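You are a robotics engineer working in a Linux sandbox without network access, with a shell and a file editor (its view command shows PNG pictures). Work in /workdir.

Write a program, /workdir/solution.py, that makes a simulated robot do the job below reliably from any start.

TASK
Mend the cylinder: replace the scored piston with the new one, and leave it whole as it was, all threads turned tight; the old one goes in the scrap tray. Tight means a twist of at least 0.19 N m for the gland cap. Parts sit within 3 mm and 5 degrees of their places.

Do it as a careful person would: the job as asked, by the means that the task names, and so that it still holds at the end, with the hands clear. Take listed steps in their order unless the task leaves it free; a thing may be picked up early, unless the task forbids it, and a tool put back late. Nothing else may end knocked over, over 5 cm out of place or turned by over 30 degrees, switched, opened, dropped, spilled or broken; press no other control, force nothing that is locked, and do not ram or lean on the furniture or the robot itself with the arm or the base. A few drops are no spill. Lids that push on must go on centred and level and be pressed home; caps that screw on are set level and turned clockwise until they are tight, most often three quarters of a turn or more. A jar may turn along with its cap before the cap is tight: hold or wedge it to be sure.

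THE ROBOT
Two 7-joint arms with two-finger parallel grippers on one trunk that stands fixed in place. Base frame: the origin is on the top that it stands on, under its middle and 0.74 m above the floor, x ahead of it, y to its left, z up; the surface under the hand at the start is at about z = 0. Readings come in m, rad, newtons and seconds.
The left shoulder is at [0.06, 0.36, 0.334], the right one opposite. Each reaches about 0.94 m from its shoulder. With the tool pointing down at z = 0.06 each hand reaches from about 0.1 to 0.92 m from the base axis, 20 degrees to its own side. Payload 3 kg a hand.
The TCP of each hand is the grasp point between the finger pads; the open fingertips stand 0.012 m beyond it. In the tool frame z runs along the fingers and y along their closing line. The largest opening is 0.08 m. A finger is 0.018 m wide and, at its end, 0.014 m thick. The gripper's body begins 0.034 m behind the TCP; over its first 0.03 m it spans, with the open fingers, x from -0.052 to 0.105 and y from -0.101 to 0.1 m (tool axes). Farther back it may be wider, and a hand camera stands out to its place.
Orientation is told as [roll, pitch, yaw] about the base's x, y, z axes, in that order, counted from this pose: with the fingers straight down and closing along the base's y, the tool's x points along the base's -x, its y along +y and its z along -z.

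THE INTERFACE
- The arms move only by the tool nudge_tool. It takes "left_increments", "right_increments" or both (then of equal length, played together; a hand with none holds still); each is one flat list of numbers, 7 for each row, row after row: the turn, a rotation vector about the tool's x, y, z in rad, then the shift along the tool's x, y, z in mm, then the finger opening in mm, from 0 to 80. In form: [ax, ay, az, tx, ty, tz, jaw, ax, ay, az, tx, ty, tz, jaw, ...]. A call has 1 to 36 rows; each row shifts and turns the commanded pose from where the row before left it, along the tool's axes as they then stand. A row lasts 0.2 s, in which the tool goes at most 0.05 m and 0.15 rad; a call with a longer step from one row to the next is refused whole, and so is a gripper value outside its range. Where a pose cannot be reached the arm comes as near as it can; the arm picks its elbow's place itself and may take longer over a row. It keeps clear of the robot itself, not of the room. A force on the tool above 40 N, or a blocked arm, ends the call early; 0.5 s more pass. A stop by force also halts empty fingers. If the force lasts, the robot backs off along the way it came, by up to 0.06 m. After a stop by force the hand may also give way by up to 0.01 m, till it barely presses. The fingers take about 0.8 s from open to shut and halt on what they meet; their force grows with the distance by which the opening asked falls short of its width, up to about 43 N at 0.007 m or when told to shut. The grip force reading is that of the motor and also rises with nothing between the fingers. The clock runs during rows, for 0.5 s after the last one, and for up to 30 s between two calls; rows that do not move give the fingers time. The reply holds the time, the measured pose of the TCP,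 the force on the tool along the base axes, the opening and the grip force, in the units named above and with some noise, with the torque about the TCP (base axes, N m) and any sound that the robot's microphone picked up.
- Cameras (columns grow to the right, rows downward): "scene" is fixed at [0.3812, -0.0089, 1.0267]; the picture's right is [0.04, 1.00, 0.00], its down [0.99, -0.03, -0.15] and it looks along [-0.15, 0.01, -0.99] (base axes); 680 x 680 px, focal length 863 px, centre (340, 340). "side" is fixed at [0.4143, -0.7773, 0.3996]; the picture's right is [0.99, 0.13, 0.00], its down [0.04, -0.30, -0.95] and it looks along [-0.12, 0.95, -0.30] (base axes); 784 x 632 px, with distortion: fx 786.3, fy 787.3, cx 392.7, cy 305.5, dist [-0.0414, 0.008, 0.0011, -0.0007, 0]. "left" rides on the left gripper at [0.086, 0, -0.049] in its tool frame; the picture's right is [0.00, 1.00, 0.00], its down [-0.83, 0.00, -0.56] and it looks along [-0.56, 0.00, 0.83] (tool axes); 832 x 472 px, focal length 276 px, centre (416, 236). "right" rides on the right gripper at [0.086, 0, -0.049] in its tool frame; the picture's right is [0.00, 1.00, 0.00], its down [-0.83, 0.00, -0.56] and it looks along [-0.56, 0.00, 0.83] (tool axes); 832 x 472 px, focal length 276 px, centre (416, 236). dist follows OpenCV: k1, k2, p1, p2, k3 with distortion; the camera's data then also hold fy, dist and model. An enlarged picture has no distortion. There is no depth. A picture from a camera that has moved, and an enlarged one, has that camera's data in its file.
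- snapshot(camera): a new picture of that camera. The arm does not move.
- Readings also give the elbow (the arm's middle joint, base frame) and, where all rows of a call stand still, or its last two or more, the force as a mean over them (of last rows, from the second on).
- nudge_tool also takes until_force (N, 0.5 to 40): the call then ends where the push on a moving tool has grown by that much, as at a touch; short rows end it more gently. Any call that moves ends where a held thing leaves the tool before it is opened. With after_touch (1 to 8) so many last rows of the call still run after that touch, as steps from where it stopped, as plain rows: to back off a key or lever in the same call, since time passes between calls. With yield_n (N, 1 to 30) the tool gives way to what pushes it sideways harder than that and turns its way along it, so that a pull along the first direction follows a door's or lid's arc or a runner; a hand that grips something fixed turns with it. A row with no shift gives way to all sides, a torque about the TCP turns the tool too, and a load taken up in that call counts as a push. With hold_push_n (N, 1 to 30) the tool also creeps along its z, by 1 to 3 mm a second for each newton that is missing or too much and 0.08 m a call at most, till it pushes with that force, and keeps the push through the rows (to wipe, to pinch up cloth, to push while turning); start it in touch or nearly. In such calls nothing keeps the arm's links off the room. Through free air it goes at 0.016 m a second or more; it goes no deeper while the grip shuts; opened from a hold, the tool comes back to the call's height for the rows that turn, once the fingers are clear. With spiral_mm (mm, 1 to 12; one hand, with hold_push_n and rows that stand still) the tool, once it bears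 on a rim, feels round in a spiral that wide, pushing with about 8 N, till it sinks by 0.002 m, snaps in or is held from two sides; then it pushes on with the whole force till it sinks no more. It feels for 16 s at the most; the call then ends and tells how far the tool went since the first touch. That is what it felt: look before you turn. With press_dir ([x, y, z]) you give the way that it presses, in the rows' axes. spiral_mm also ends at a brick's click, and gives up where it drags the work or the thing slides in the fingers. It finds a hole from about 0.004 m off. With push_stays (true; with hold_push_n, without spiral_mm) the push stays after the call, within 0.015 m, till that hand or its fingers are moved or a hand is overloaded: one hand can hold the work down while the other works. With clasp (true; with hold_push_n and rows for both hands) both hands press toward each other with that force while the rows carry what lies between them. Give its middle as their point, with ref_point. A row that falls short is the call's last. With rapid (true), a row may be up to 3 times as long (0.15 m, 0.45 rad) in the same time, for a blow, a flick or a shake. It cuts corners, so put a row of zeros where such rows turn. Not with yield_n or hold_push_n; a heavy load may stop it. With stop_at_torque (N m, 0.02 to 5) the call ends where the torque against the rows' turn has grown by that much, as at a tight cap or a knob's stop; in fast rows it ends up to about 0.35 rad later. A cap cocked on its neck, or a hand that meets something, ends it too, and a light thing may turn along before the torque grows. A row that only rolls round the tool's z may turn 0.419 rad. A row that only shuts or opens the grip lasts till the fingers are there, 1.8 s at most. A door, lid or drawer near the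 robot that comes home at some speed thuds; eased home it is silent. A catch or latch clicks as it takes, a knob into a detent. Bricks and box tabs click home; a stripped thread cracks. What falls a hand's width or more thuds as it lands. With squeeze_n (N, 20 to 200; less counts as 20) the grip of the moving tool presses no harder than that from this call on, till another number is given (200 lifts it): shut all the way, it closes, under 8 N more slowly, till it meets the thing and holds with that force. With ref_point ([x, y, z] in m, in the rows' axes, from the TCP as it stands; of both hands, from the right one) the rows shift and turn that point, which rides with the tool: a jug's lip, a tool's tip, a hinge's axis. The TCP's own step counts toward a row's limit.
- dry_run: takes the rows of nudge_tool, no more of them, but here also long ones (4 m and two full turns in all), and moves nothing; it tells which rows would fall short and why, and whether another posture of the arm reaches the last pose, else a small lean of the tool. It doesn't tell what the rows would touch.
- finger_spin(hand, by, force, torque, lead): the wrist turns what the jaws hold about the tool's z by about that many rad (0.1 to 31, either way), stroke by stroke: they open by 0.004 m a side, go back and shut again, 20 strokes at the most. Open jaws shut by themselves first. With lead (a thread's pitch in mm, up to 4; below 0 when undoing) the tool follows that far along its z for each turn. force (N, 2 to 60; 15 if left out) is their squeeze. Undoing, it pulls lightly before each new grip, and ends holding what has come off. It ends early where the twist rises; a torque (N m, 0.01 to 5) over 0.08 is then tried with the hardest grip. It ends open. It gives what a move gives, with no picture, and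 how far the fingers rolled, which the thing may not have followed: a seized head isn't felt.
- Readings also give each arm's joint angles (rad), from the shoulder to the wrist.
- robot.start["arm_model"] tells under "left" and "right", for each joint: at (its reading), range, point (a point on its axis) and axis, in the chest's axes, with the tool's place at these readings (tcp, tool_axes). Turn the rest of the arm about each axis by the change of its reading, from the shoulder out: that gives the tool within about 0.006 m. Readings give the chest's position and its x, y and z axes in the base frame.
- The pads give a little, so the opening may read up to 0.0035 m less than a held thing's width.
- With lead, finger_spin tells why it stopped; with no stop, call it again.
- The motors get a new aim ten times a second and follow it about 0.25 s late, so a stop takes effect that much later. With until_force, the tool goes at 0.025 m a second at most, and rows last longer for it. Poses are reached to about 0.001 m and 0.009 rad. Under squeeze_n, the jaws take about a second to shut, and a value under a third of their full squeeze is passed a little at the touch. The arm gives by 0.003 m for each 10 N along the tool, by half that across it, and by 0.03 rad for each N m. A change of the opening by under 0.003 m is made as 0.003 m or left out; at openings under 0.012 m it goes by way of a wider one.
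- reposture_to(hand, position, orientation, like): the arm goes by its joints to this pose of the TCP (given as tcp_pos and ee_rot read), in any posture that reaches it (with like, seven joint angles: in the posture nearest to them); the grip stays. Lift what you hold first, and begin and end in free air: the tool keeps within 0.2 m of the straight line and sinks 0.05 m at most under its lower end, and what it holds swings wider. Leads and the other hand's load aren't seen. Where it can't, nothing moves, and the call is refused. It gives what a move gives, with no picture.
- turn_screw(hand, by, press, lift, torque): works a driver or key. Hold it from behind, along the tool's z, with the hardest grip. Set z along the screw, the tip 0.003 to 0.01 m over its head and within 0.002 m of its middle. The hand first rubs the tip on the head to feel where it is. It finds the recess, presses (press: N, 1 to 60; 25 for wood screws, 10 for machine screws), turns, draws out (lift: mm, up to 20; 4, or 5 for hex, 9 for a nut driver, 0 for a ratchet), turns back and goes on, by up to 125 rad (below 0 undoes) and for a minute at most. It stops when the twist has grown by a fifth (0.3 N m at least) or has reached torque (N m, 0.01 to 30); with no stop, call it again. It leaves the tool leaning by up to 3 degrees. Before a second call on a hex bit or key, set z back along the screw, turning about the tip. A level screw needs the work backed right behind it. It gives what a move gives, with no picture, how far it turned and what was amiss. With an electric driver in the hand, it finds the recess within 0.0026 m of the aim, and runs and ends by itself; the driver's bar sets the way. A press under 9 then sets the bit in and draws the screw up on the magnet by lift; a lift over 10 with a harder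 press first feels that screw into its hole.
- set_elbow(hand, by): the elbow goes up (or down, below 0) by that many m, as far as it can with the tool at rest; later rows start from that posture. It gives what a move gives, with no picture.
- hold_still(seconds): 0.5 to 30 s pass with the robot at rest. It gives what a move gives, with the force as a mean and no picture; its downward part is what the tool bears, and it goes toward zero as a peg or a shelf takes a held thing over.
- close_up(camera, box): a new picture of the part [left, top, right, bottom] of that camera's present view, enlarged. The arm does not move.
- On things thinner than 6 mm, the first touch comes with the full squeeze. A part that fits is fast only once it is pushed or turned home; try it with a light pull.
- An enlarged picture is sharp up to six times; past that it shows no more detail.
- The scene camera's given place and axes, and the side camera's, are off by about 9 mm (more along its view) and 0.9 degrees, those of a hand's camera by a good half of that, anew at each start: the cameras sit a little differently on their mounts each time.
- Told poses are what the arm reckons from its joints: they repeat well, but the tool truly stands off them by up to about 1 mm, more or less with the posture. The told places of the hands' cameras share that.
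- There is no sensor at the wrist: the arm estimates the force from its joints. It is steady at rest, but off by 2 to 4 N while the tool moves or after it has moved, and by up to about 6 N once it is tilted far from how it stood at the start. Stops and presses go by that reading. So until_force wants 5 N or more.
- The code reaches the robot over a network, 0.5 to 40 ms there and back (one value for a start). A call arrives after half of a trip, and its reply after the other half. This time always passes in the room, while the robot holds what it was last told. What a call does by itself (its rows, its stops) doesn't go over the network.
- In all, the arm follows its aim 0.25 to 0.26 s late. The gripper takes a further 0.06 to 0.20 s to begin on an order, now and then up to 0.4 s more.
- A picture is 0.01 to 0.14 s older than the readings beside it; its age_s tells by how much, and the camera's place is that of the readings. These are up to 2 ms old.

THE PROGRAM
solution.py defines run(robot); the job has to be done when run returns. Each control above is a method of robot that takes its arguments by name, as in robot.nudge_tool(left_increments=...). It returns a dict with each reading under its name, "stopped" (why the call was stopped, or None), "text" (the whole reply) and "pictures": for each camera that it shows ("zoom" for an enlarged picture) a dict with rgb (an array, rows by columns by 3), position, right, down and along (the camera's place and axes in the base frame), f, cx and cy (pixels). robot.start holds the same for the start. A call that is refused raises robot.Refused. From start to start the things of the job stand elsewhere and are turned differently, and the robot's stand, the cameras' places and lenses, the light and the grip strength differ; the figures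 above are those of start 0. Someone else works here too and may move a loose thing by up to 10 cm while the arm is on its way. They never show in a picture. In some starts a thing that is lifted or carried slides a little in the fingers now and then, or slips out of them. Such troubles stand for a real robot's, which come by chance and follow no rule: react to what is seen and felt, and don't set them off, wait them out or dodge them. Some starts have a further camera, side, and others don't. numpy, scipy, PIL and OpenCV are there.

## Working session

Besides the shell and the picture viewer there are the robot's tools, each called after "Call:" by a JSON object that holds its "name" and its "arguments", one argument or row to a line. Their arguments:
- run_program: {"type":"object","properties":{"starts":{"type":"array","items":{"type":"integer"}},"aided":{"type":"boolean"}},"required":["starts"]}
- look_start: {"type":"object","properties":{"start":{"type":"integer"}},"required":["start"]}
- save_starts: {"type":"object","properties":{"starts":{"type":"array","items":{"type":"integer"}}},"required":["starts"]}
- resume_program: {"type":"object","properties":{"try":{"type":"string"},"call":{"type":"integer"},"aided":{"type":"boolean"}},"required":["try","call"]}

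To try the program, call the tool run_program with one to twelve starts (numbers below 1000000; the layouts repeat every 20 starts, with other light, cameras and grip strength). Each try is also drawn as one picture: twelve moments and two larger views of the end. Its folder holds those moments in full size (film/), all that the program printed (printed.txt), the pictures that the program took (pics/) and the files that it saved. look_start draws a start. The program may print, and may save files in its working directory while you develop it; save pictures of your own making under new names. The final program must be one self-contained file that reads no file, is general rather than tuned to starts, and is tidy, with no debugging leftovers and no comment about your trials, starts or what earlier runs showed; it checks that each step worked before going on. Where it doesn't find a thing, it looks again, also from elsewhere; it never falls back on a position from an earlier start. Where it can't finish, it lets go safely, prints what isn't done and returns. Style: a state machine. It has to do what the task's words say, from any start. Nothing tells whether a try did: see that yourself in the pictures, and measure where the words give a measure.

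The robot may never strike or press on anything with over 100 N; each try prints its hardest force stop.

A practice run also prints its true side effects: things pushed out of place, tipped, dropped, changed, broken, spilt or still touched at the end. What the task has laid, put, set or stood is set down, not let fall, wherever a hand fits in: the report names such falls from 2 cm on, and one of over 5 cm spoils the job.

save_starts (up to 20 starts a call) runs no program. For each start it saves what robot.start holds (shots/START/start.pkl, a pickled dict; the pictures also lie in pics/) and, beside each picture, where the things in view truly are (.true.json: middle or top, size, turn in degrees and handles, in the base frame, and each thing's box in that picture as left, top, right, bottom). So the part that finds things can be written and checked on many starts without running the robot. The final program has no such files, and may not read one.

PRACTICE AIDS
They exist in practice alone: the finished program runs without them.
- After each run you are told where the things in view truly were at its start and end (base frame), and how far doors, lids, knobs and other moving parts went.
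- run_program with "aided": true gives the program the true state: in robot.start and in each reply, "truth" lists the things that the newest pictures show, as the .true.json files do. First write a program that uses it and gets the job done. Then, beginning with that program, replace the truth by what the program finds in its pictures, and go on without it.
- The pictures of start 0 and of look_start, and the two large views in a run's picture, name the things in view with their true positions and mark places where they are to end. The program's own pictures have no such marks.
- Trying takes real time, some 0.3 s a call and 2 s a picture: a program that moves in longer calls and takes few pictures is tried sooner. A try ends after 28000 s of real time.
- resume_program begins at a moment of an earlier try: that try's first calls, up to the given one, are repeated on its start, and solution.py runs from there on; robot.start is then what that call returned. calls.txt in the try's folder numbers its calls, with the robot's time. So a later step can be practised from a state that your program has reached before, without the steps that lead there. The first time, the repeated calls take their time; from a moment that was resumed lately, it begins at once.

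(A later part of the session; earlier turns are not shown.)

Call:
{"name": "run_program", "arguments": {
  "starts": [1,3,5,6],
  "aided": true
}}

```text
start 1: the program ran to its end; ended at 143 s after 86 calls; force stops 0; side effects: none; picture: runs/008_start1/film.png
truly, at the start (base frame, m): new piston middle [0.256, -0.097, 0.047], turned 63.0 degrees; gland cap middle [0.335, 0.0, 0.087], turned -90.0 degrees; scored piston middle [0.335, 0.0, 0.073], turned -90.0 degrees; scrap tray top [0.37, 0.22, 0.004], turned -90.0 degrees; leaflet middle [0.623, -0.053, 0.133], turned -101.0 degrees; scrap tray middle [0.37, 0.22, 0.018], turned -90.0 degrees
truly, at the end (base frame, m): new piston middle [0.335, 0.0, 0.073], turned 63.0 degrees; gland cap middle [0.335, 0.0, 0.087], turned -3.0 degrees; scored piston middle [0.37, 0.22, 0.051], turned -90.0 degrees; scrap tray top [0.37, 0.22, 0.004], turned -90.0 degrees; scrap tray middle [0.37, 0.22, 0.018], turned -90.0 degrees; leaflet middle [0.623, -0.053, 0.133], turned -101.0 degrees
.0915] [0.0, 0.002, -2.628] F [0.6, 0.5, 1.4] Tz 0.74 op 0.0533 26.4 q7 -1.62  
      truth gland cap ([0.335, 0.0, 0.087], -3.0, 0, [0.074, 0.1])
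tighten  t 134.3 p [0.3346, -0.0002, 0.0915] [0.0, 0.002, -2.653] F [0.3, 0.1, 1.4] Tz 0.69 op 0.0536 27.2 q7 -1.642  
      truth gland cap ([0.335, 0.0, 0.087], -3.0, 0, [0.074, 0.1])
tighten  t 135.1 p [0.3344, -0.0002, 0.0915] [0.0, 0.002, -2.726] F [0.0, 1.1, 2.2] Tz 0.61 op 0.054 27.2 q7 -1.709  
      truth gland cap ([0.335, 0.0, 0.087], -3.0, 0, [0.074, 0.1])
tighten  t 135.8 p [0.3347, -0.0001, 0.0915] [0.0, 0.002, -2.782] F [-0.2, 0.6, 1.8] Tz 0.51 op 0.054 27.2 q7 -1.761  
      truth gland cap ([0.335, 0.0, 0.087], -3.0, 0, [0.074, 0.1])
tighten  t 136.5 p [0.3347, -0.0001, 0.0915] [0.0, 0.002, -2.847] F [-1.0, -0.3, -0.2] Tz 0.32 op 0.054 27.1 q7 -1.82  
      truth gland cap ([0.335, 0.0, 0.087], -3.0, 0, [0.074, 0.1])
tighten  t 137.3 p [0.3347, -0.0, 0.0915] [0.0, 0.002, -2.913] F [0.0, 0.8, 1.2] Tz 0.24 op 0.0536 27.5 q7 -1.88  
      truth gland cap ([0.335, 0.0, 0.087], -3.0, 0, [0.074, 0.1])
tighten  t 138.0 p [0.3351, -0.0, 0.0915] [0.0, 0.001, -2.969] F [1.6, 0.7, 0.1] Tz 0.14 op 0.0533 27.1 q7 -1.934  
      truth gland cap ([0.335, 0.0, 0.087], -3.0, 0, [0.074, 0.1])
tighten  t 138.8 p [0.3344, -0.0001, 0.0915] [0.0, 0.002, -3.011] F [-1.6, 0.7, 0.5] Tz 0.66 op 0.0533 27.0 q7 -1.97  
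      truth gland cap ([0.335, 0.0, 0.087], -3.0, 0, [0.074, 0.1])
tighten  t 139.5 p [0.3346, -0.0, 0.0915] [0.0, 0.002, -3.073] F [-0.1, 0.8, -0.1] Tz 0.73 op 0.0536 26.5 q7 -2.03  
      truth gland cap ([0.335, 0.0, 0.087], -3.0, 0, [0.074, 0.1])
tighten  t 140.2 p [0.3351, -0.0, 0.0916] [0.0, 0.004, -3.138] F [0.5, 0.9, 0.0] Tz 0.59 op 0.054 27.8 q7 -2.086  
      truth gland cap ([0.335, 0.0, 0.087], -3.0, 0, [0.074, 0.1])
tighten  t 141.0 p [0.3346, -0.0, 0.0916] [0.0, 0.003, 3.082] F [-0.6, 2.7, 0.4] Tz 0.33 op 0.054 26.7 q7 -2.145  
      truth gland cap ([0.335, 0.0, 0.087], -3.0, 0, [0.074, 0.1])
tighten  t 141.7 p [0.3344, -0.0, 0.0916] [0.0, 0.003, 3.018] F [-0.1, 2.1, 0.5] Tz 0.29 op 0.054 27.3 q7 -2.204  
      truth gland cap ([0.335, 0.0, 0.087], -3.0, 0, [0.074, 0.1])
nudge_tool  t 143.2 p [0.3346, 0.0001, 0.15] [0.0, 0.003, 3.009] F [-0.2, 0.7, 0.2] Tz 0.08 op 0.0699 0.0 q7 -2.323  
      truth gland cap ([0.335, 0.0, 0.087], -3.0, 0, [0.074, 0.1])
      truth new piston ([0.335, 0.0, 0.073], 63.0, 0, [0.026, 0.12])
      truth scored piston ([0.37, 0.22, 0.051], -90.0, 0, [0.004, 0.098])

start 3: the program ran to its end; ended at 139 s after 78 calls; force stops 0; side effects: none; picture: runs/008_start3/film.png
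truly, at the start (base frame, m): new piston middle [0.276, -0.196, 0.047], turned 123.0 degrees; gland cap middle [0.335, -0.05, 0.087], turned -90.0 degrees; scored piston middle [0.335, -0.05, 0.073], turned -90.0 degrees; scrap tray top [0.37, 0.17, 0.004], turned -90.0 degrees; leaflet middle [0.594, -0.018, 0.133], turned -75.0 degrees; scrap tray middle [0.37, 0.17, 0.018], turned -90.0 degrees
truly, at the end (base frame, m): new piston middle [0.335, -0.05, 0.073], turned 124.0 degrees; gland cap middle [0.335, -0.05, 0.088], turned 173.0 degrees; scored piston middle [0.37, 0.17, 0.051], turned -90.0 degrees; scrap tray top [0.37, 0.17, 0.004], turned -90.0 degrees; leaflet middle [0.594, -0.018, 0.133], turned -75.0 degrees; scrap tray middle [0.37, 0.17, 0.018], turned -90.0 degrees
ap ([0.335, -0.05, 0.089], 135.0, 0, [0.076, 0.102])
turned 10.203
regrip  t 119.4 p [0.3353, -0.0504, 0.0944] [0.0, 0.0, 0.824] F [0.7, -3.1, 0.4] Tz -0.04 op 0.054 32.7 q7 1.705  
screw {'stop_at_torque': 0.3} t 123.3 p [0.3354, -0.0503, 0.0932] [0.002, 0.0, 2.002] F [-1.8, -0.9, 2.1] Tz -0.05 op 0.054 33.0 q7 -2.95  
      truth gland cap ([0.335, -0.05, 0.088], -158.0, 0, [0.075, 0.101])
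turned 15.302999999999999
regrip  t 128.3 p [0.3352, -0.0503, 0.0931] [0.0, -0.002, 0.826] F [1.5, -0.5, 3.2] Tz -0.01 op 0.054 33.5 q7 1.716  
screw {'stop_at_torque': 0.15} t 129.6 p [0.3351, -0.0502, 0.0931] [0.0, -0.002, 0.473] F [-1.2, -0.5, -1.4] Tz 0.08 op 0.054 33.2 q7 1.396 stopped in row 3 (left hand): the torque grew by the amount asked; the commanded pose is now the measured one 
      truth gland cap ([0.335, -0.05, 0.088], -178.0, 0, [0.075, 0.101])
turned 21.937185307179586
regrip  t 132.1 p [0.335, -0.0504, 0.093] [-0.001, 0.002, 1.874] F [-0.8, -0.4, 0.3] Tz 0.1 op 0.0641 0.0 q7 2.07  
tighten  t 133.4 p [0.3354, -0.0502, 0.093] [-0.003, 0.002, 1.844] F [-0.2, 0.4, 0.0] Tz 0.08 op 0.0535 32.7 q7 2.042  
      truth gland cap ([0.335, -0.05, 0.088], -179.0, 0, [0.075, 0.101])
tighten  t 134.2 p [0.3354, -0.0502, 0.093] [-0.004, 0.002, 1.821] F [-0.1, -2.0, 1.4] Tz 0.02 op 0.0535 32.7 q7 2.018  
      truth gland cap ([0.335, -0.05, 0.088], 180.0, 0, [0.075, 0.101])
tighten  t 134.9 p [0.3354, -0.0502, 0.093] [-0.004, 0.002, 1.789] F [0.4, -1.3, 1.5] Tz 0.11 op 0.0535 33.0 q7 1.988  
      truth gland cap ([0.335, -0.05, 0.088], 178.0, 0, [0.075, 0.101])
tighten  t 135.6 p [0.3354, -0.0502, 0.093] [-0.004, 0.001, 1.758] F [-0.5, -2.3, 0.6] Tz 0.17 op 0.0535 33.3 q7 1.958  
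      truth gland cap ([0.335, -0.05, 0.088], 176.0, 0, [0.075, 0.101])
tighten  t 136.3 p [0.3354, -0.0502, 0.093] [-0.004, 0.002, 1.726] F [0.1, -1.7, 2.1] Tz 0.15 op 0.0535 33.3 q7 1.929  
      truth gland cap ([0.335, -0.05, 0.088], 175.0, 0, [0.075, 0.101])
tighten  t 137.1 p [0.3354, -0.0502, 0.093] [-0.004, 0.002, 1.696] F [-0.7, 0.3, 0.8] Tz 0.12 op 0.0535 33.0 q7 1.899  
      truth gland cap ([0.335, -0.05, 0.088], 173.0, 0, [0.075, 0.101])
nudge_tool  t 138.6 p [0.3347, -0.0501, 0.15] [-0.004, 0.002, 1.696] F [1.7, -1.6, 1.7] Tz -0.13 op 0.0694 0.0 q7 1.958  
      truth gland cap ([0.335, -0.05, 0.088], 173.0, 0, [0.075, 0.101])
      truth new piston ([0.335, -0.05, 0.073], 124.0, 0, [0.026, 0.12])
      truth scored piston ([0.37, 0.17, 0.051], -90.0, 0, [0.004, 0.098])

start 5: the program crashed; ended at 54 s after 32 calls; force stops 0; side effects: none; picture: runs/008_start5/film.png
truly, at the start (base frame, m): new piston middle [0.34, -0.274, 0.047], turned -86.0 degrees; gland cap middle [0.235, -0.1, 0.087], turned -90.0 degrees; scored piston middle [0.235, -0.1, 0.073], turned -90.0 degrees; scrap tray top [0.27, 0.12, 0.004], turned -90.0 degrees; leaflet middle [0.54, -0.179, 0.133], turned -99.0 degrees; scrap tray middle [0.27, 0.12, 0.018], turned -90.0 degrees
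truly, at the end (base frame, m): 
 0.4, 0.1] Tz -0.26 op 0.0531 29.8 q7 1.731  
regrip  t 21.1 p [0.2349, -0.0999, 0.0933] [-0.003, 0.002, 1.779] F [0.7, -0.3, -1.0] Tz -0.18 op 0.0531 29.9 q7 -2.925  
undo  t 24.2 p [0.2346, -0.1002, 0.0947] [0.0, 0.0, 0.601] F [-0.9, 0.7, -1.0] Tz -0.11 op 0.0531 29.9 q7 1.738  
regrip  t 29.0 p [0.2349, -0.1, 0.0947] [-0.002, 0.002, 1.78] F [1.7, 1.3, -1.6] Tz -0.22 op 0.0531 29.9 q7 -2.934  
undo  t 32.2 p [0.2347, -0.1001, 0.0962] [0.002, 0.003, 0.602] F [0.1, -0.1, -1.7] Tz 0.02 op 0.0531 29.7 q7 1.738  
pull {'until_force': 10} t 33.2 p [0.2347, -0.1001, 0.0962] [0.002, 0.003, 0.6] F [0.7, -0.3, -2.4] Tz 0.05 op 0.0531 30.3 q7 1.737 stopped in row 2 (left hand): TOUCH 
regrip  t 38.0 p [0.2348, -0.0995, 0.0963] [-0.002, -0.002, 1.777] F [1.1, 1.5, -1.3] Tz -0.15 op 0.0531 30.2 q7 -2.918  
undo  t 41.2 p [0.2353, -0.0997, 0.0972] [0.0, 0.0, 0.597] F [0.9, 0.6, -2.9] Tz -0.14 op 0.0531 30.0 q7 1.752  
pull {'until_force': 10} t 42.1 p [0.2354, -0.0997, 0.1053] [-0.002, 0.0, 0.593] F [1.2, 1.2, -2.5] Tz -0.12 op 0.0531 30.1 q7 1.754  
turned 20.4
lift  t 43.6 p [0.2351, -0.0996, 0.1503] [-0.002, 0.0, 0.593] F [0.4, 1.2, -2.8] Tz -0.27 op 0.0531 29.9 q7 1.778  
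spot [ 0.195 -0.27   0.087] 0.09300000000000005
nudge_tool  t 46.7 p [0.1949, -0.2696, 0.1601] [0.0, -0.002, 0.0] F [2.0, 1.1, -1.9] Tz -0.16 op 0.0531 30.2 q7 1.754  
nudge_tool  t 47.6 p [0.1946, -0.2699, 0.1037] [0.0, -0.002, 0.001] F [1.0, 0.8, -1.8] Tz 0.04 op 0.0531 30.0 q7 1.808  
setdown {'until_force': 6} t 48.4 p [0.1944, -0.2699, 0.1038] [0.0, 0.0, 0.001] F [0.6, 1.1, -2.1] Tz 0.06 op 0.0531 29.6 q7 1.808  
nudge_tool  t 49.9 p [0.1949, -0.2693, 0.2034] [0.0, 0.0, 0.001] F [1.5, 0.9, 0.5] Tz -0.07 op 0.0752 0.1 q7 1.737  
grip  t 52.1 p [0.1949, -0.2697, 0.1615] [0.0, 0.0, 0.001] F [0.2, 1.1, -0.4] Tz -0.11 op 0.0 22.3 q7 1.763  
pull  t 53.4 p [0.1946, -0.2699, 0.2034] [0.0, 0.0, 0.001] F [0.3, 1.2, -1.6] Tz -0.31 op 0.0 22.2 q7 1.738  
Traceback (most recent call last):
  File "solution.py", line 86, in run
    try: job(robot, L, R)
         ~~~^^^^^^^^^^^^^
  File "solution.py", line 130, in job
    L.look("t0"); T = np.array(L.truth("scrap tray")["centre"])
                               ~~~~~~~~~~~~~~~~~~~~~^^^^^^^^^^
TypeError: 'NoneType' object is not subscriptable

start 6: the program ran to its end; ended at 149 s after 77 calls; force stops 0; side effects: none; picture: runs/008_start6/film.png
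truly, at the start (base frame, m): new piston middle [0.286, -0.237, 0.047], turned -153.0 degrees; gland cap middle [0.285, 0.0, 0.087], turned -90.0 degrees; scored piston middle [0.285, 0.0, 0.073], turned -90.0 degrees; scrap tray top [0.32, 0.22, 0.004], turned -90.0 degrees; leaflet middle [0.6, 0.05, 0.133], turned -106.0 degrees; scrap tray middle [0.32, 0.22, 0.018], turned -90.0 degrees
truly, at the end (base frame, m): new piston middle [0.285, 0.0, 0.073], turned -149.0 degrees; gland cap middle [0.285, 0.0, 0.087], turned 17.0 degrees; scored piston middle [0.319, 0.22, 0.051], turned -90.0 degrees; scrap tray top [0.32, 0.22, 0.004], turned -90.0 degrees; scrap tray middle [0.32, 0.22, 0.018], turned -90.0 degrees; leaflet middle [0.6, 0.05, 0.133], turned -106.0 degrees
 q7 1.731  
screw {'stop_at_torque': 0.3} t 122.8 p [0.2846, 0.0002, 0.0937] [-0.003, -0.002, 2.1] F [-0.4, 0.8, 2.2] Tz 0.07 op 0.053 27.3 q7 -3.124  
      truth gland cap ([0.285, 0.0, 0.089], 132.0, 0, [0.076, 0.102])
turned 10.200001000000416
regrip  t 127.6 p [0.2847, 0.0002, 0.0933] [-0.002, -0.004, 0.92] F [-1.3, 0.3, 2.1] Tz -0.02 op 0.053 27.2 q7 1.712  
screw {'stop_at_torque': 0.3} t 132.3 p [0.2848, 0.0001, 0.092] [-0.002, -0.002, 2.103] F [0.2, 1.4, 1.1] Tz -0.05 op 0.053 27.2 q7 -3.122  
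      truth gland cap ([0.285, 0.0, 0.088], -161.0, 0, [0.075, 0.101])
turned 15.300001000000416
regrip  t 137.2 p [0.2849, 0.0004, 0.0921] [0.001, 0.002, 0.92] F [0.5, 0.2, 3.0] Tz 0.03 op 0.053 26.9 q7 1.695  
screw {'stop_at_torque': 0.15} t 142.9 p [0.2848, 0.0002, 0.0915] [0.0, 0.002, -2.075] F [-0.4, 0.6, 1.0] Tz -0.05 op 0.053 26.8 q7 -1.107 stopped in row 21 (left hand): the torque grew by the amount asked; the commanded pose is now the measured one 
      truth gland cap ([0.285, 0.0, 0.087], 27.0, 0, [0.074, 0.1])
turned 18.294001000000417
tighten  t 143.6 p [0.2848, 0.0002, 0.0915] [0.0, 0.002, -2.101] F [0.0, 0.2, 0.8] Tz 0.04 op 0.053 26.5 q7 -1.131  
      truth gland cap ([0.285, 0.0, 0.087], 26.0, 0, [0.074, 0.1])
tighten  t 144.4 p [0.2848, 0.0002, 0.0915] [0.0, 0.002, -2.129] F [0.3, 0.3, 0.8] Tz -0.04 op 0.053 26.9 q7 -1.159  
      truth gland cap ([0.285, 0.0, 0.087], 24.0, 0, [0.074, 0.1])
tighten  t 145.1 p [0.2848, 0.0002, 0.0915] [0.0, 0.002, -2.162] F [0.8, -0.2, 0.7] Tz 0.0 op 0.053 26.6 q7 -1.189  
      truth gland cap ([0.285, 0.0, 0.087], 22.0, 0, [0.074, 0.1])
tighten  t 145.8 p [0.2848, 0.0002, 0.0915] [0.0, 0.002, -2.192] F [0.1, -0.2, 0.7] Tz 0.14 op 0.053 27.1 q7 -1.216  
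      truth gland cap ([0.285, 0.0, 0.087], 21.0, 0, [0.074, 0.1])
tighten  t 146.6 p [0.2848, 0.0002, 0.0915] [0.0, 0.002, -2.227] F [0.5, 0.5, 0.7] Tz 0.22 op 0.053 26.5 q7 -1.25  
      truth gland cap ([0.285, 0.0, 0.087], 19.0, 0, [0.074, 0.1])
tighten  t 147.3 p [0.2848, 0.0002, 0.0915] [0.0, 0.002, -2.25] F [0.7, 0.3, 0.4] Tz 0.23 op 0.053 27.4 q7 -1.271  
      truth gland cap ([0.285, 0.0, 0.087], 17.0, 0, [0.074, 0.1])
nudge_tool  t 149.0 p [0.2843, -0.0, 0.1501] [0.0, 0.002, -2.259] F [-0.5, -0.3, 1.7] Tz -0.07 op 0.07 0.1 q7 -1.237  
      truth gland cap ([0.285, 0.0, 0.087], 17.0, 0, [0.074, 0.1])
      truth new piston ([0.285, 0.0, 0.073], -149.0, 0, [0.026, 0.12])
      truth scored piston ([0.319, 0.22, 0.051], -90.0, 0, [0.004, 0.098])
```

```bash
cd /workdir; for d in runs/008*; do echo == $d; grep -E '!!!|STOP|variant|spot|spiral|^insert|^fit|Error|Traceback' $d/printed.txt | cut -c1-420; done
```

```text
== runs/008_start1
variant 0
spot [ 0.425 -0.15   0.087] 0.06400000000000004
   !!! gland cap world [0.335 0.    0.146] -> [ 0.426 -0.15   0.15 ] rel [-0.0001  0.      0.0044] -> [-0.0007  0.      0.0099] tilt 0 yaw -56.0
insert {'until_force': 8} t 76.7 p [0.3366, -0.0003, 0.1056] [0.003, 0.004, 0.0] F [-1.0, 0.5, 0.9] Tz 0.09 op 0.0141 27.2 q7 0.817 stopped in row 17 (left hand): TOUCH 
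fit {'until_force': 8} t 89.6 p [0.3369, -0.0006, 0.1243] [0.0, -0.003, 0.96] F [-0.3, 0.5, 0.0] Tz -0.04 op 0.0533 27.3 q7 1.806 stopped in row 7 (left hand): TOUCH 
spiral {'hold_push_n': 10, 'spiral_mm': 4} t 95.1 p [0.3359, 0.0015, 0.0964] [0.0, -0.003, 0.96] F [-0.3, 0.2, 1.1] Tz 0.05 op 0.0533 27.1 q7 1.752 stopped in row 10 (left hand): it sank and bears again, or is held from two sides; the commanded pose is now the measured one ['the left tool went since the first touch: [-0.0003, 0.0021, -0.0072]']
== runs/008_start3
variant 2
spot [ 0.425 -0.2    0.087] 0.044000000000000025
insert {'until_force': 8} t 73.6 p [0.3354, -0.0464, 0.1661] [0.002, -0.001, -0.001] F [0.7, -0.2, 0.6] Tz 0.06 op 0.0137 32.8 q7 0.953 stopped in row 6 (left hand): TOUCH 
spiral {'hold_push_n': 10, 'spiral_mm': 4} t 81.0 p [0.3352, -0.0504, 0.106] [-0.002, 0.007, -0.004] F [-1.9, -0.8, -0.2] Tz -0.1 op 0.0137 32.9 q7 0.904 stopped in row 10 (left hand): it sank and bears again, or is held from two sides; the commanded pose is now the measured one ['the left tool went since the first touch: [-0.0002, -0.0038, -0.06]']
fit {'until_force': 8} t 94.7 p [0.3352, -0.0483, 0.1043] [-0.002, 0.002, 0.827] F [-1.7, -0.7, 0.8] Tz -0.14 op 0.0538 33.5 q7 1.712 stopped in row 11 (left hand): TOUCH 
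spiral {'hold_push_n': 10, 'spiral_mm': 4} t 98.2 p [0.3354, -0.05, 0.0969] [0.0, 0.0, 0.827] F [-0.9, -2.9, 2.7] Tz 0.0 op 0.0538 33.0 q7 1.709 stopped in row 10 (left hand): it sank and bears again, or is held from two sides; the commanded pose is now the measured one ['the left tool went since the first touch: [0.0002, -0.002, -0.0071]']
== runs/008_start5
variant 0
spot [ 0.195 -0.27   0.087] 0.09300000000000005
Traceback (most recent call last):
TypeError: 'NoneType' object is not subscriptable
== runs/008_start6
variant 1
spot [ 0.205 -0.15   0.087] 0.02900000000000002
insert {'until_force': 8} t 74.8 p [0.2851, 0.0003, 0.1644] [0.0, 0.002, 0.0] F [-1.5, 0.0, 0.5] Tz 0.01 op 0.0139 26.7 q7 1.082 stopped in row 6 (left hand): TOUCH 
spiral {'hold_push_n': 10, 'spiral_mm': 4} t 91.8 p [0.2817, -0.0008, 0.1056] [0.007, -0.012, -0.007] F [0.3, 2.6, 1.5] Tz -0.01 op 0.0139 27.0 q7 0.885 stopped in row 10 (left hand): it sank and bears again, or is held from two sides; the commanded pose is now the measured one ['the left tool went since the first touch: [-0.0032, -0.0009, -0.0006]']
fit {'until_force': 8} t 105.8 p [0.2865, 0.0002, 0.1035] [0.002, -0.001, 0.918] F [-0.9, 1.3, 2.9] Tz 0.07 op 0.053 27.0 q7 1.754 stopped in row 11 (left hand): TOUCH 
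spiral {'hold_push_n': 10, 'spiral_mm': 4} t 109.3 p [0.2846, -0.0001, 0.0961] [0.001, -0.002, 0.919] F [-0.2, 2.2, 1.9] Tz 0.14 op 0.053 26.6 q7 1.73 stopped in row 10 (left hand): it sank and bears again, or is held from two sides; the commanded pose is now the measured one ['the left tool went since the first touch: [-0.002, -0.0001, -0.0072]']
```

```bash
cd /workdir; sed -n '/^pull  /,$p' runs/008_start1/printed.txt | sed 's/nudge_tool//; s/stopped in row//; s/the commanded pose is now the measured one//' | awk '/truth gland/{printf "   cap %s %s %s\n",$6,$7,$8; next}{print}' | cut -c1-190 | head -72; grep -E "^nudge_tool.*(p \[0.19|p \[0.2)" runs/008_start5/printed.txt | tail -3 | cut -c1-300
```

```text
pull  t 56.0 p [0.3359, -0.0005, 0.1906] [0.0, 0.0, -0.005] F [-0.7, 1.1, -1.8] Tz 0.1 op 0.0141 27.1 q7 0.92  
  t 58.0 p [0.37, 0.2198, 0.1899] [0.0, 0.0, -0.005] F [0.3, -0.7, -0.2] Tz 0.09 op 0.0141 27.4 q7 0.623  
  t 59.2 p [0.3704, 0.2204, 0.1002] [-0.002, -0.002, -0.005] F [0.9, 0.3, 0.8] Tz 0.0 op 0.0141 27.3 q7 0.483  
setdown {'until_force': 6} t 60.7 p [0.371, 0.2199, 0.0858] [0.0, -0.002, -0.005] F [0.0, -0.7, 0.3] Tz 0.07 op 0.0141 26.6 q7 0.393  5 (left hand): TOUCH 
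  t 64.2 p [0.3282, -0.0303, 0.33] [-0.001, 0.438, 0.0] F [-0.8, 0.6, -1.6] Tz -0.04 op 0.0799 0.0 q7 0.742  
  t 66.2 p [0.2572, -0.0974, 0.1399] [0.002, 0.004, 0.0] F [0.0, 0.9, 1.0] Tz 0.05 op 0.0799 0.2 q7 1.114  
  t 67.2 p [0.2577, -0.0975, 0.1205] [0.002, 0.004, 0.0] F [0.7, 0.1, 1.3] Tz 0.05 op 0.0799 0.1 q7 1.1  
grip  t 69.2 p [0.2577, -0.0978, 0.08] [0.002, 0.004, 0.0] F [-1.4, 0.5, 0.7] Tz 0.08 op 0.0141 27.2 q7 1.072  
  t 70.9 p [0.2581, -0.0973, 0.1903] [0.002, 0.004, 0.0] F [-0.4, -0.2, -2.3] Tz 0.05 op 0.0141 26.3 q7 1.145  
  t 72.5 p [0.3371, -0.0005, 0.1852] [0.003, 0.004, 0.0] F [-1.7, -0.2, -1.4] Tz 0.05 op 0.0141 26.8 q7 0.925  
insert {'until_force': 8} t 76.7 p [0.3366, -0.0003, 0.1056] [0.003, 0.004, 0.0] F [-1.0, 0.5, 0.9] Tz 0.09 op 0.0141 27.2 q7 0.817  17 (left hand): TOUCH 
  t 78.4 p [0.3367, -0.0005, 0.1503] [0.0, 0.0, 0.0] F [0.4, 0.3, -1.5] Tz 0.06 op 0.05 0.1 q7 0.89  
      truth new piston ([0.335, 0.0, 0.073], 63.0, 0, [0.026, 0.12])
  t 80.2 p [0.4276, -0.15, 0.1496] [0.002, 0.001, 0.002] F [-0.5, 0.5, 0.6] Tz 0.1 op 0.0799 0.0 q7 0.827  
  t 81.4 p [0.4275, -0.1502, 0.0804] [0.0, 0.001, 0.002] F [-1.1, 1.0, 0.9] Tz 0.03 op 0.0799 0.1 q7 0.801  
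grip  t 84.3 p [0.4271, -0.1503, 0.0179] [0.0, 0.001, 0.0] F [-0.1, 1.1, 0.7] Tz 0.04 op 0.0533 27.0 q7 0.782  
  t 87.6 p [0.337, -0.0002, 0.1502] [0.0, -0.003, 0.951] F [-0.9, 0.2, -0.3] Tz 0.07 op 0.0533 26.6 q7 1.85  
fit {'until_force': 8} t 89.6 p [0.3369, -0.0006, 0.1243] [0.0, -0.003, 0.96] F [-0.3, 0.5, 0.0] Tz -0.04 op 0.0533 27.3 q7 1.806  7 (left hand): TOUCH 
   cap 0.12], -1.0, 0,
      truth new piston ([0.335, 0.0, 0.073], 63.0, 0, [0.026, 0.12])
spiral {'hold_push_n': 10, 'spiral_mm': 4} t 95.1 p [0.3359, 0.0015, 0.0964] [0.0, -0.003, 0.96] F [-0.3, 0.2, 1.1] Tz 0.05 op 0.0533 27.1 q7 1.752  10 (left hand): it sank and bears again, 
   cap 0.092], -1.0, 0,
      truth new piston ([0.335, 0.0, 0.073], 63.0, 0, [0.026, 0.12])
regrip  t 98.2 p [0.335, -0.0001, 0.0963] [0.0, -0.003, 0.96] F [-0.7, 1.4, 0.6] Tz 0.05 op 0.0533 26.8 q7 1.758  
   cap 0.092], -1.0, 0,
screw {'stop_at_torque': 0.3} t 101.7 p [0.335, 0.0003, 0.0951] [0.0, 0.0, 2.136] F [0.6, 1.7, 0.0] Tz -0.04 op 0.0533 26.4 q7 -3.033  
   cap 0.09], 66.0, 0,
turned 5.106
regrip  t 106.8 p [0.3354, 0.0005, 0.095] [0.0, 0.003, 0.953] F [0.2, 0.0, 1.2] Tz 0.02 op 0.0533 26.6 q7 1.745  
screw {'stop_at_torque': 0.3} t 110.7 p [0.3348, 0.0002, 0.0936] [0.0, 0.003, 2.136] F [-1.4, 0.7, 0.1] Tz 0.06 op 0.0533 26.9 q7 -3.033  
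   cap 0.089], 134.0, 0,
turned 10.206
regrip  t 115.8 p [0.3352, 0.0, 0.0934] [0.0, 0.0, 0.957] F [0.4, 1.1, 0.0] Tz 0.04 op 0.0533 27.4 q7 1.735  
screw {'stop_at_torque': 0.3} t 119.7 p [0.3351, 0.0001, 0.0923] [0.0, 0.0, 2.133] F [-0.6, -0.3, 0.9] Tz -0.04 op 0.0533 26.3 q7 -3.039  
   cap 0.088], -159.0, 0,
turned 15.306
regrip  t 124.7 p [0.3354, 0.0001, 0.0924] [-0.002, -0.004, 0.953] F [-0.6, -0.3, 0.9] Tz 0.12 op 0.0533 26.8 q7 1.749  
screw {'stop_at_torque': 0.15} t 129.9 p [0.3347, -0.0002, 0.0915] [-0.002, 0.0, -2.504] F [-1.1, 1.9, 1.3] Tz -0.23 op 0.0533 26.9 q7 -1.506  23 (left hand): the torque grew by the amount a
   cap 0.087], 3.0, 0,
turned 18.764
tighten  t 130.6 p [0.3347, -0.0002, 0.0915] [-0.002, 0.0, -2.511] F [-1.1, 1.3, 1.4] Tz 0.44 op 0.0533 26.6 q7 -1.513  
   cap 0.087], 3.0, 0,
tighten  t 131.4 p [0.3347, -0.0002, 0.0915] [-0.002, 0.0, -2.545] F [-1.0, 0.8, 1.0] Tz 0.4 op 0.0533 27.5 q7 -1.543  
   cap 0.087], 1.0, 0,
tighten  t 132.1 p [0.3347, -0.0002, 0.0915] [-0.002, 0.0, -2.575] F [-0.7, 0.1, 0.7] Tz 0.37 op 0.0533 27.1 q7 -1.571  
   cap 0.087], -1.0, 0,
tighten  t 132.8 p [0.3347, -0.0002, 0.0915] [-0.002, 0.0, -2.602] F [-1.1, -0.5, 0.9] Tz 0.46 op 0.0533 27.0 q7 -1.597  
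   cap 0.087], -3.0, 0,
tighten  t 133.6 p [0.3352, 0.0001, 0.0915] [0.0, 0.002, -2.628] F [0.6, 0.5, 1.4] Tz 0.74 op 0.0533 26.4 q7 -1.62  
   cap 0.087], -3.0, 0,
tighten  t 134.3 p [0.3346, -0.0002, 0.0915] [0.0, 0.002, -2.653] F [0.3, 0.1, 1.4] Tz 0.69 op 0.0536 27.2 q7 -1.642  
   cap 0.087], -3.0, 0,
tighten  t 135.1 p [0.3344, -0.0002, 0.0915] [0.0, 0.002, -2.726] F [0.0, 1.1, 2.2] Tz 0.61 op 0.054 27.2 q7 -1.709  
   cap 0.087], -3.0, 0,
tighten  t 135.8 p [0.3347, -0.0001, 0.0915] [0.0, 0.002, -2.782] F [-0.2, 0.6, 1.8] Tz 0.51 op 0.054 27.2 q7 -1.761  
   cap 0.087], -3.0, 0,
tighten  t 136.5 p [0.3347, -0.0001, 0.0915] [0.0, 0.002, -2.847] F [-1.0, -0.3, -0.2] Tz 0.32 op 0.054 27.1 q7 -1.82  
   cap 0.087], -3.0, 0,
tighten  t 137.3 p [0.3347, -0.0, 0.0915] [0.0, 0.002, -2.913] F [0.0, 0.8, 1.2] Tz 0.24 op 0.0536 27.5 q7 -1.88  
   cap 0.087], -3.0, 0,
tighten  t 138.0 p [0.3351, -0.0, 0.0915] [0.0, 0.001, -2.969] F [1.6, 0.7, 0.1] Tz 0.14 op 0.0533 27.1 q7 -1.934  
   cap 0.087], -3.0, 0,
tighten  t 138.8 p [0.3344, -0.0001, 0.0915] [0.0, 0.002, -3.011] F [-1.6, 0.7, 0.5] Tz 0.66 op 0.0533 27.0 q7 -1.97  
   cap 0.087], -3.0, 0,
tighten  t 139.5 p [0.3346, -0.0, 0.0915] [0.0, 0.002, -3.073] F [-0.1, 0.8, -0.1] Tz 0.73 op 0.0536 26.5 q7 -2.03  
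   cap 0.087], -3.0, 0,
tighten  t 140.2 p [0.3351, -0.0, 0.0916] [0.0, 0.004, -3.138] F [0.5, 0.9, 0.0] Tz 0.59 op 0.054 27.8 q7 -2.086  
   cap 0.087], -3.0, 0,
tighten  t 141.0 p [0.3346, -0.0, 0.0916] [0.0, 0.003, 3.082] F [-0.6, 2.7, 0.4] Tz 0.33 op 0.054 26.7 q7 -2.145  
   cap 0.087], -3.0, 0,
tighten  t 141.7 p [0.3344, -0.0, 0.0916] [0.0, 0.003, 3.018] F [-0.1, 2.1, 0.5] Tz 0.29 op 0.054 27.3 q7 -2.204  
   cap 0.087], -3.0, 0,
nudge_tool  t 46.7 p [0.1949, -0.2696, 0.1601] [0.0, -0.002, 0.0] F [2.0, 1.1, -1.9] Tz -0.16 op 0.0531 30.2 q7 1.754  
nudge_tool  t 47.6 p [0.1946, -0.2699, 0.1037] [0.0, -0.002, 0.001] F [1.0, 0.8, -1.8] Tz 0.04 op 0.0531 30.0 q7 1.808  
nudge_tool  t 49.9 p [0.1949, -0.2693, 0.2034] [0.0, 0.0, 0.001] F [1.5, 0.9, 0.5] Tz -0.07 op 0.0752 0.1 q7 1.737  
```

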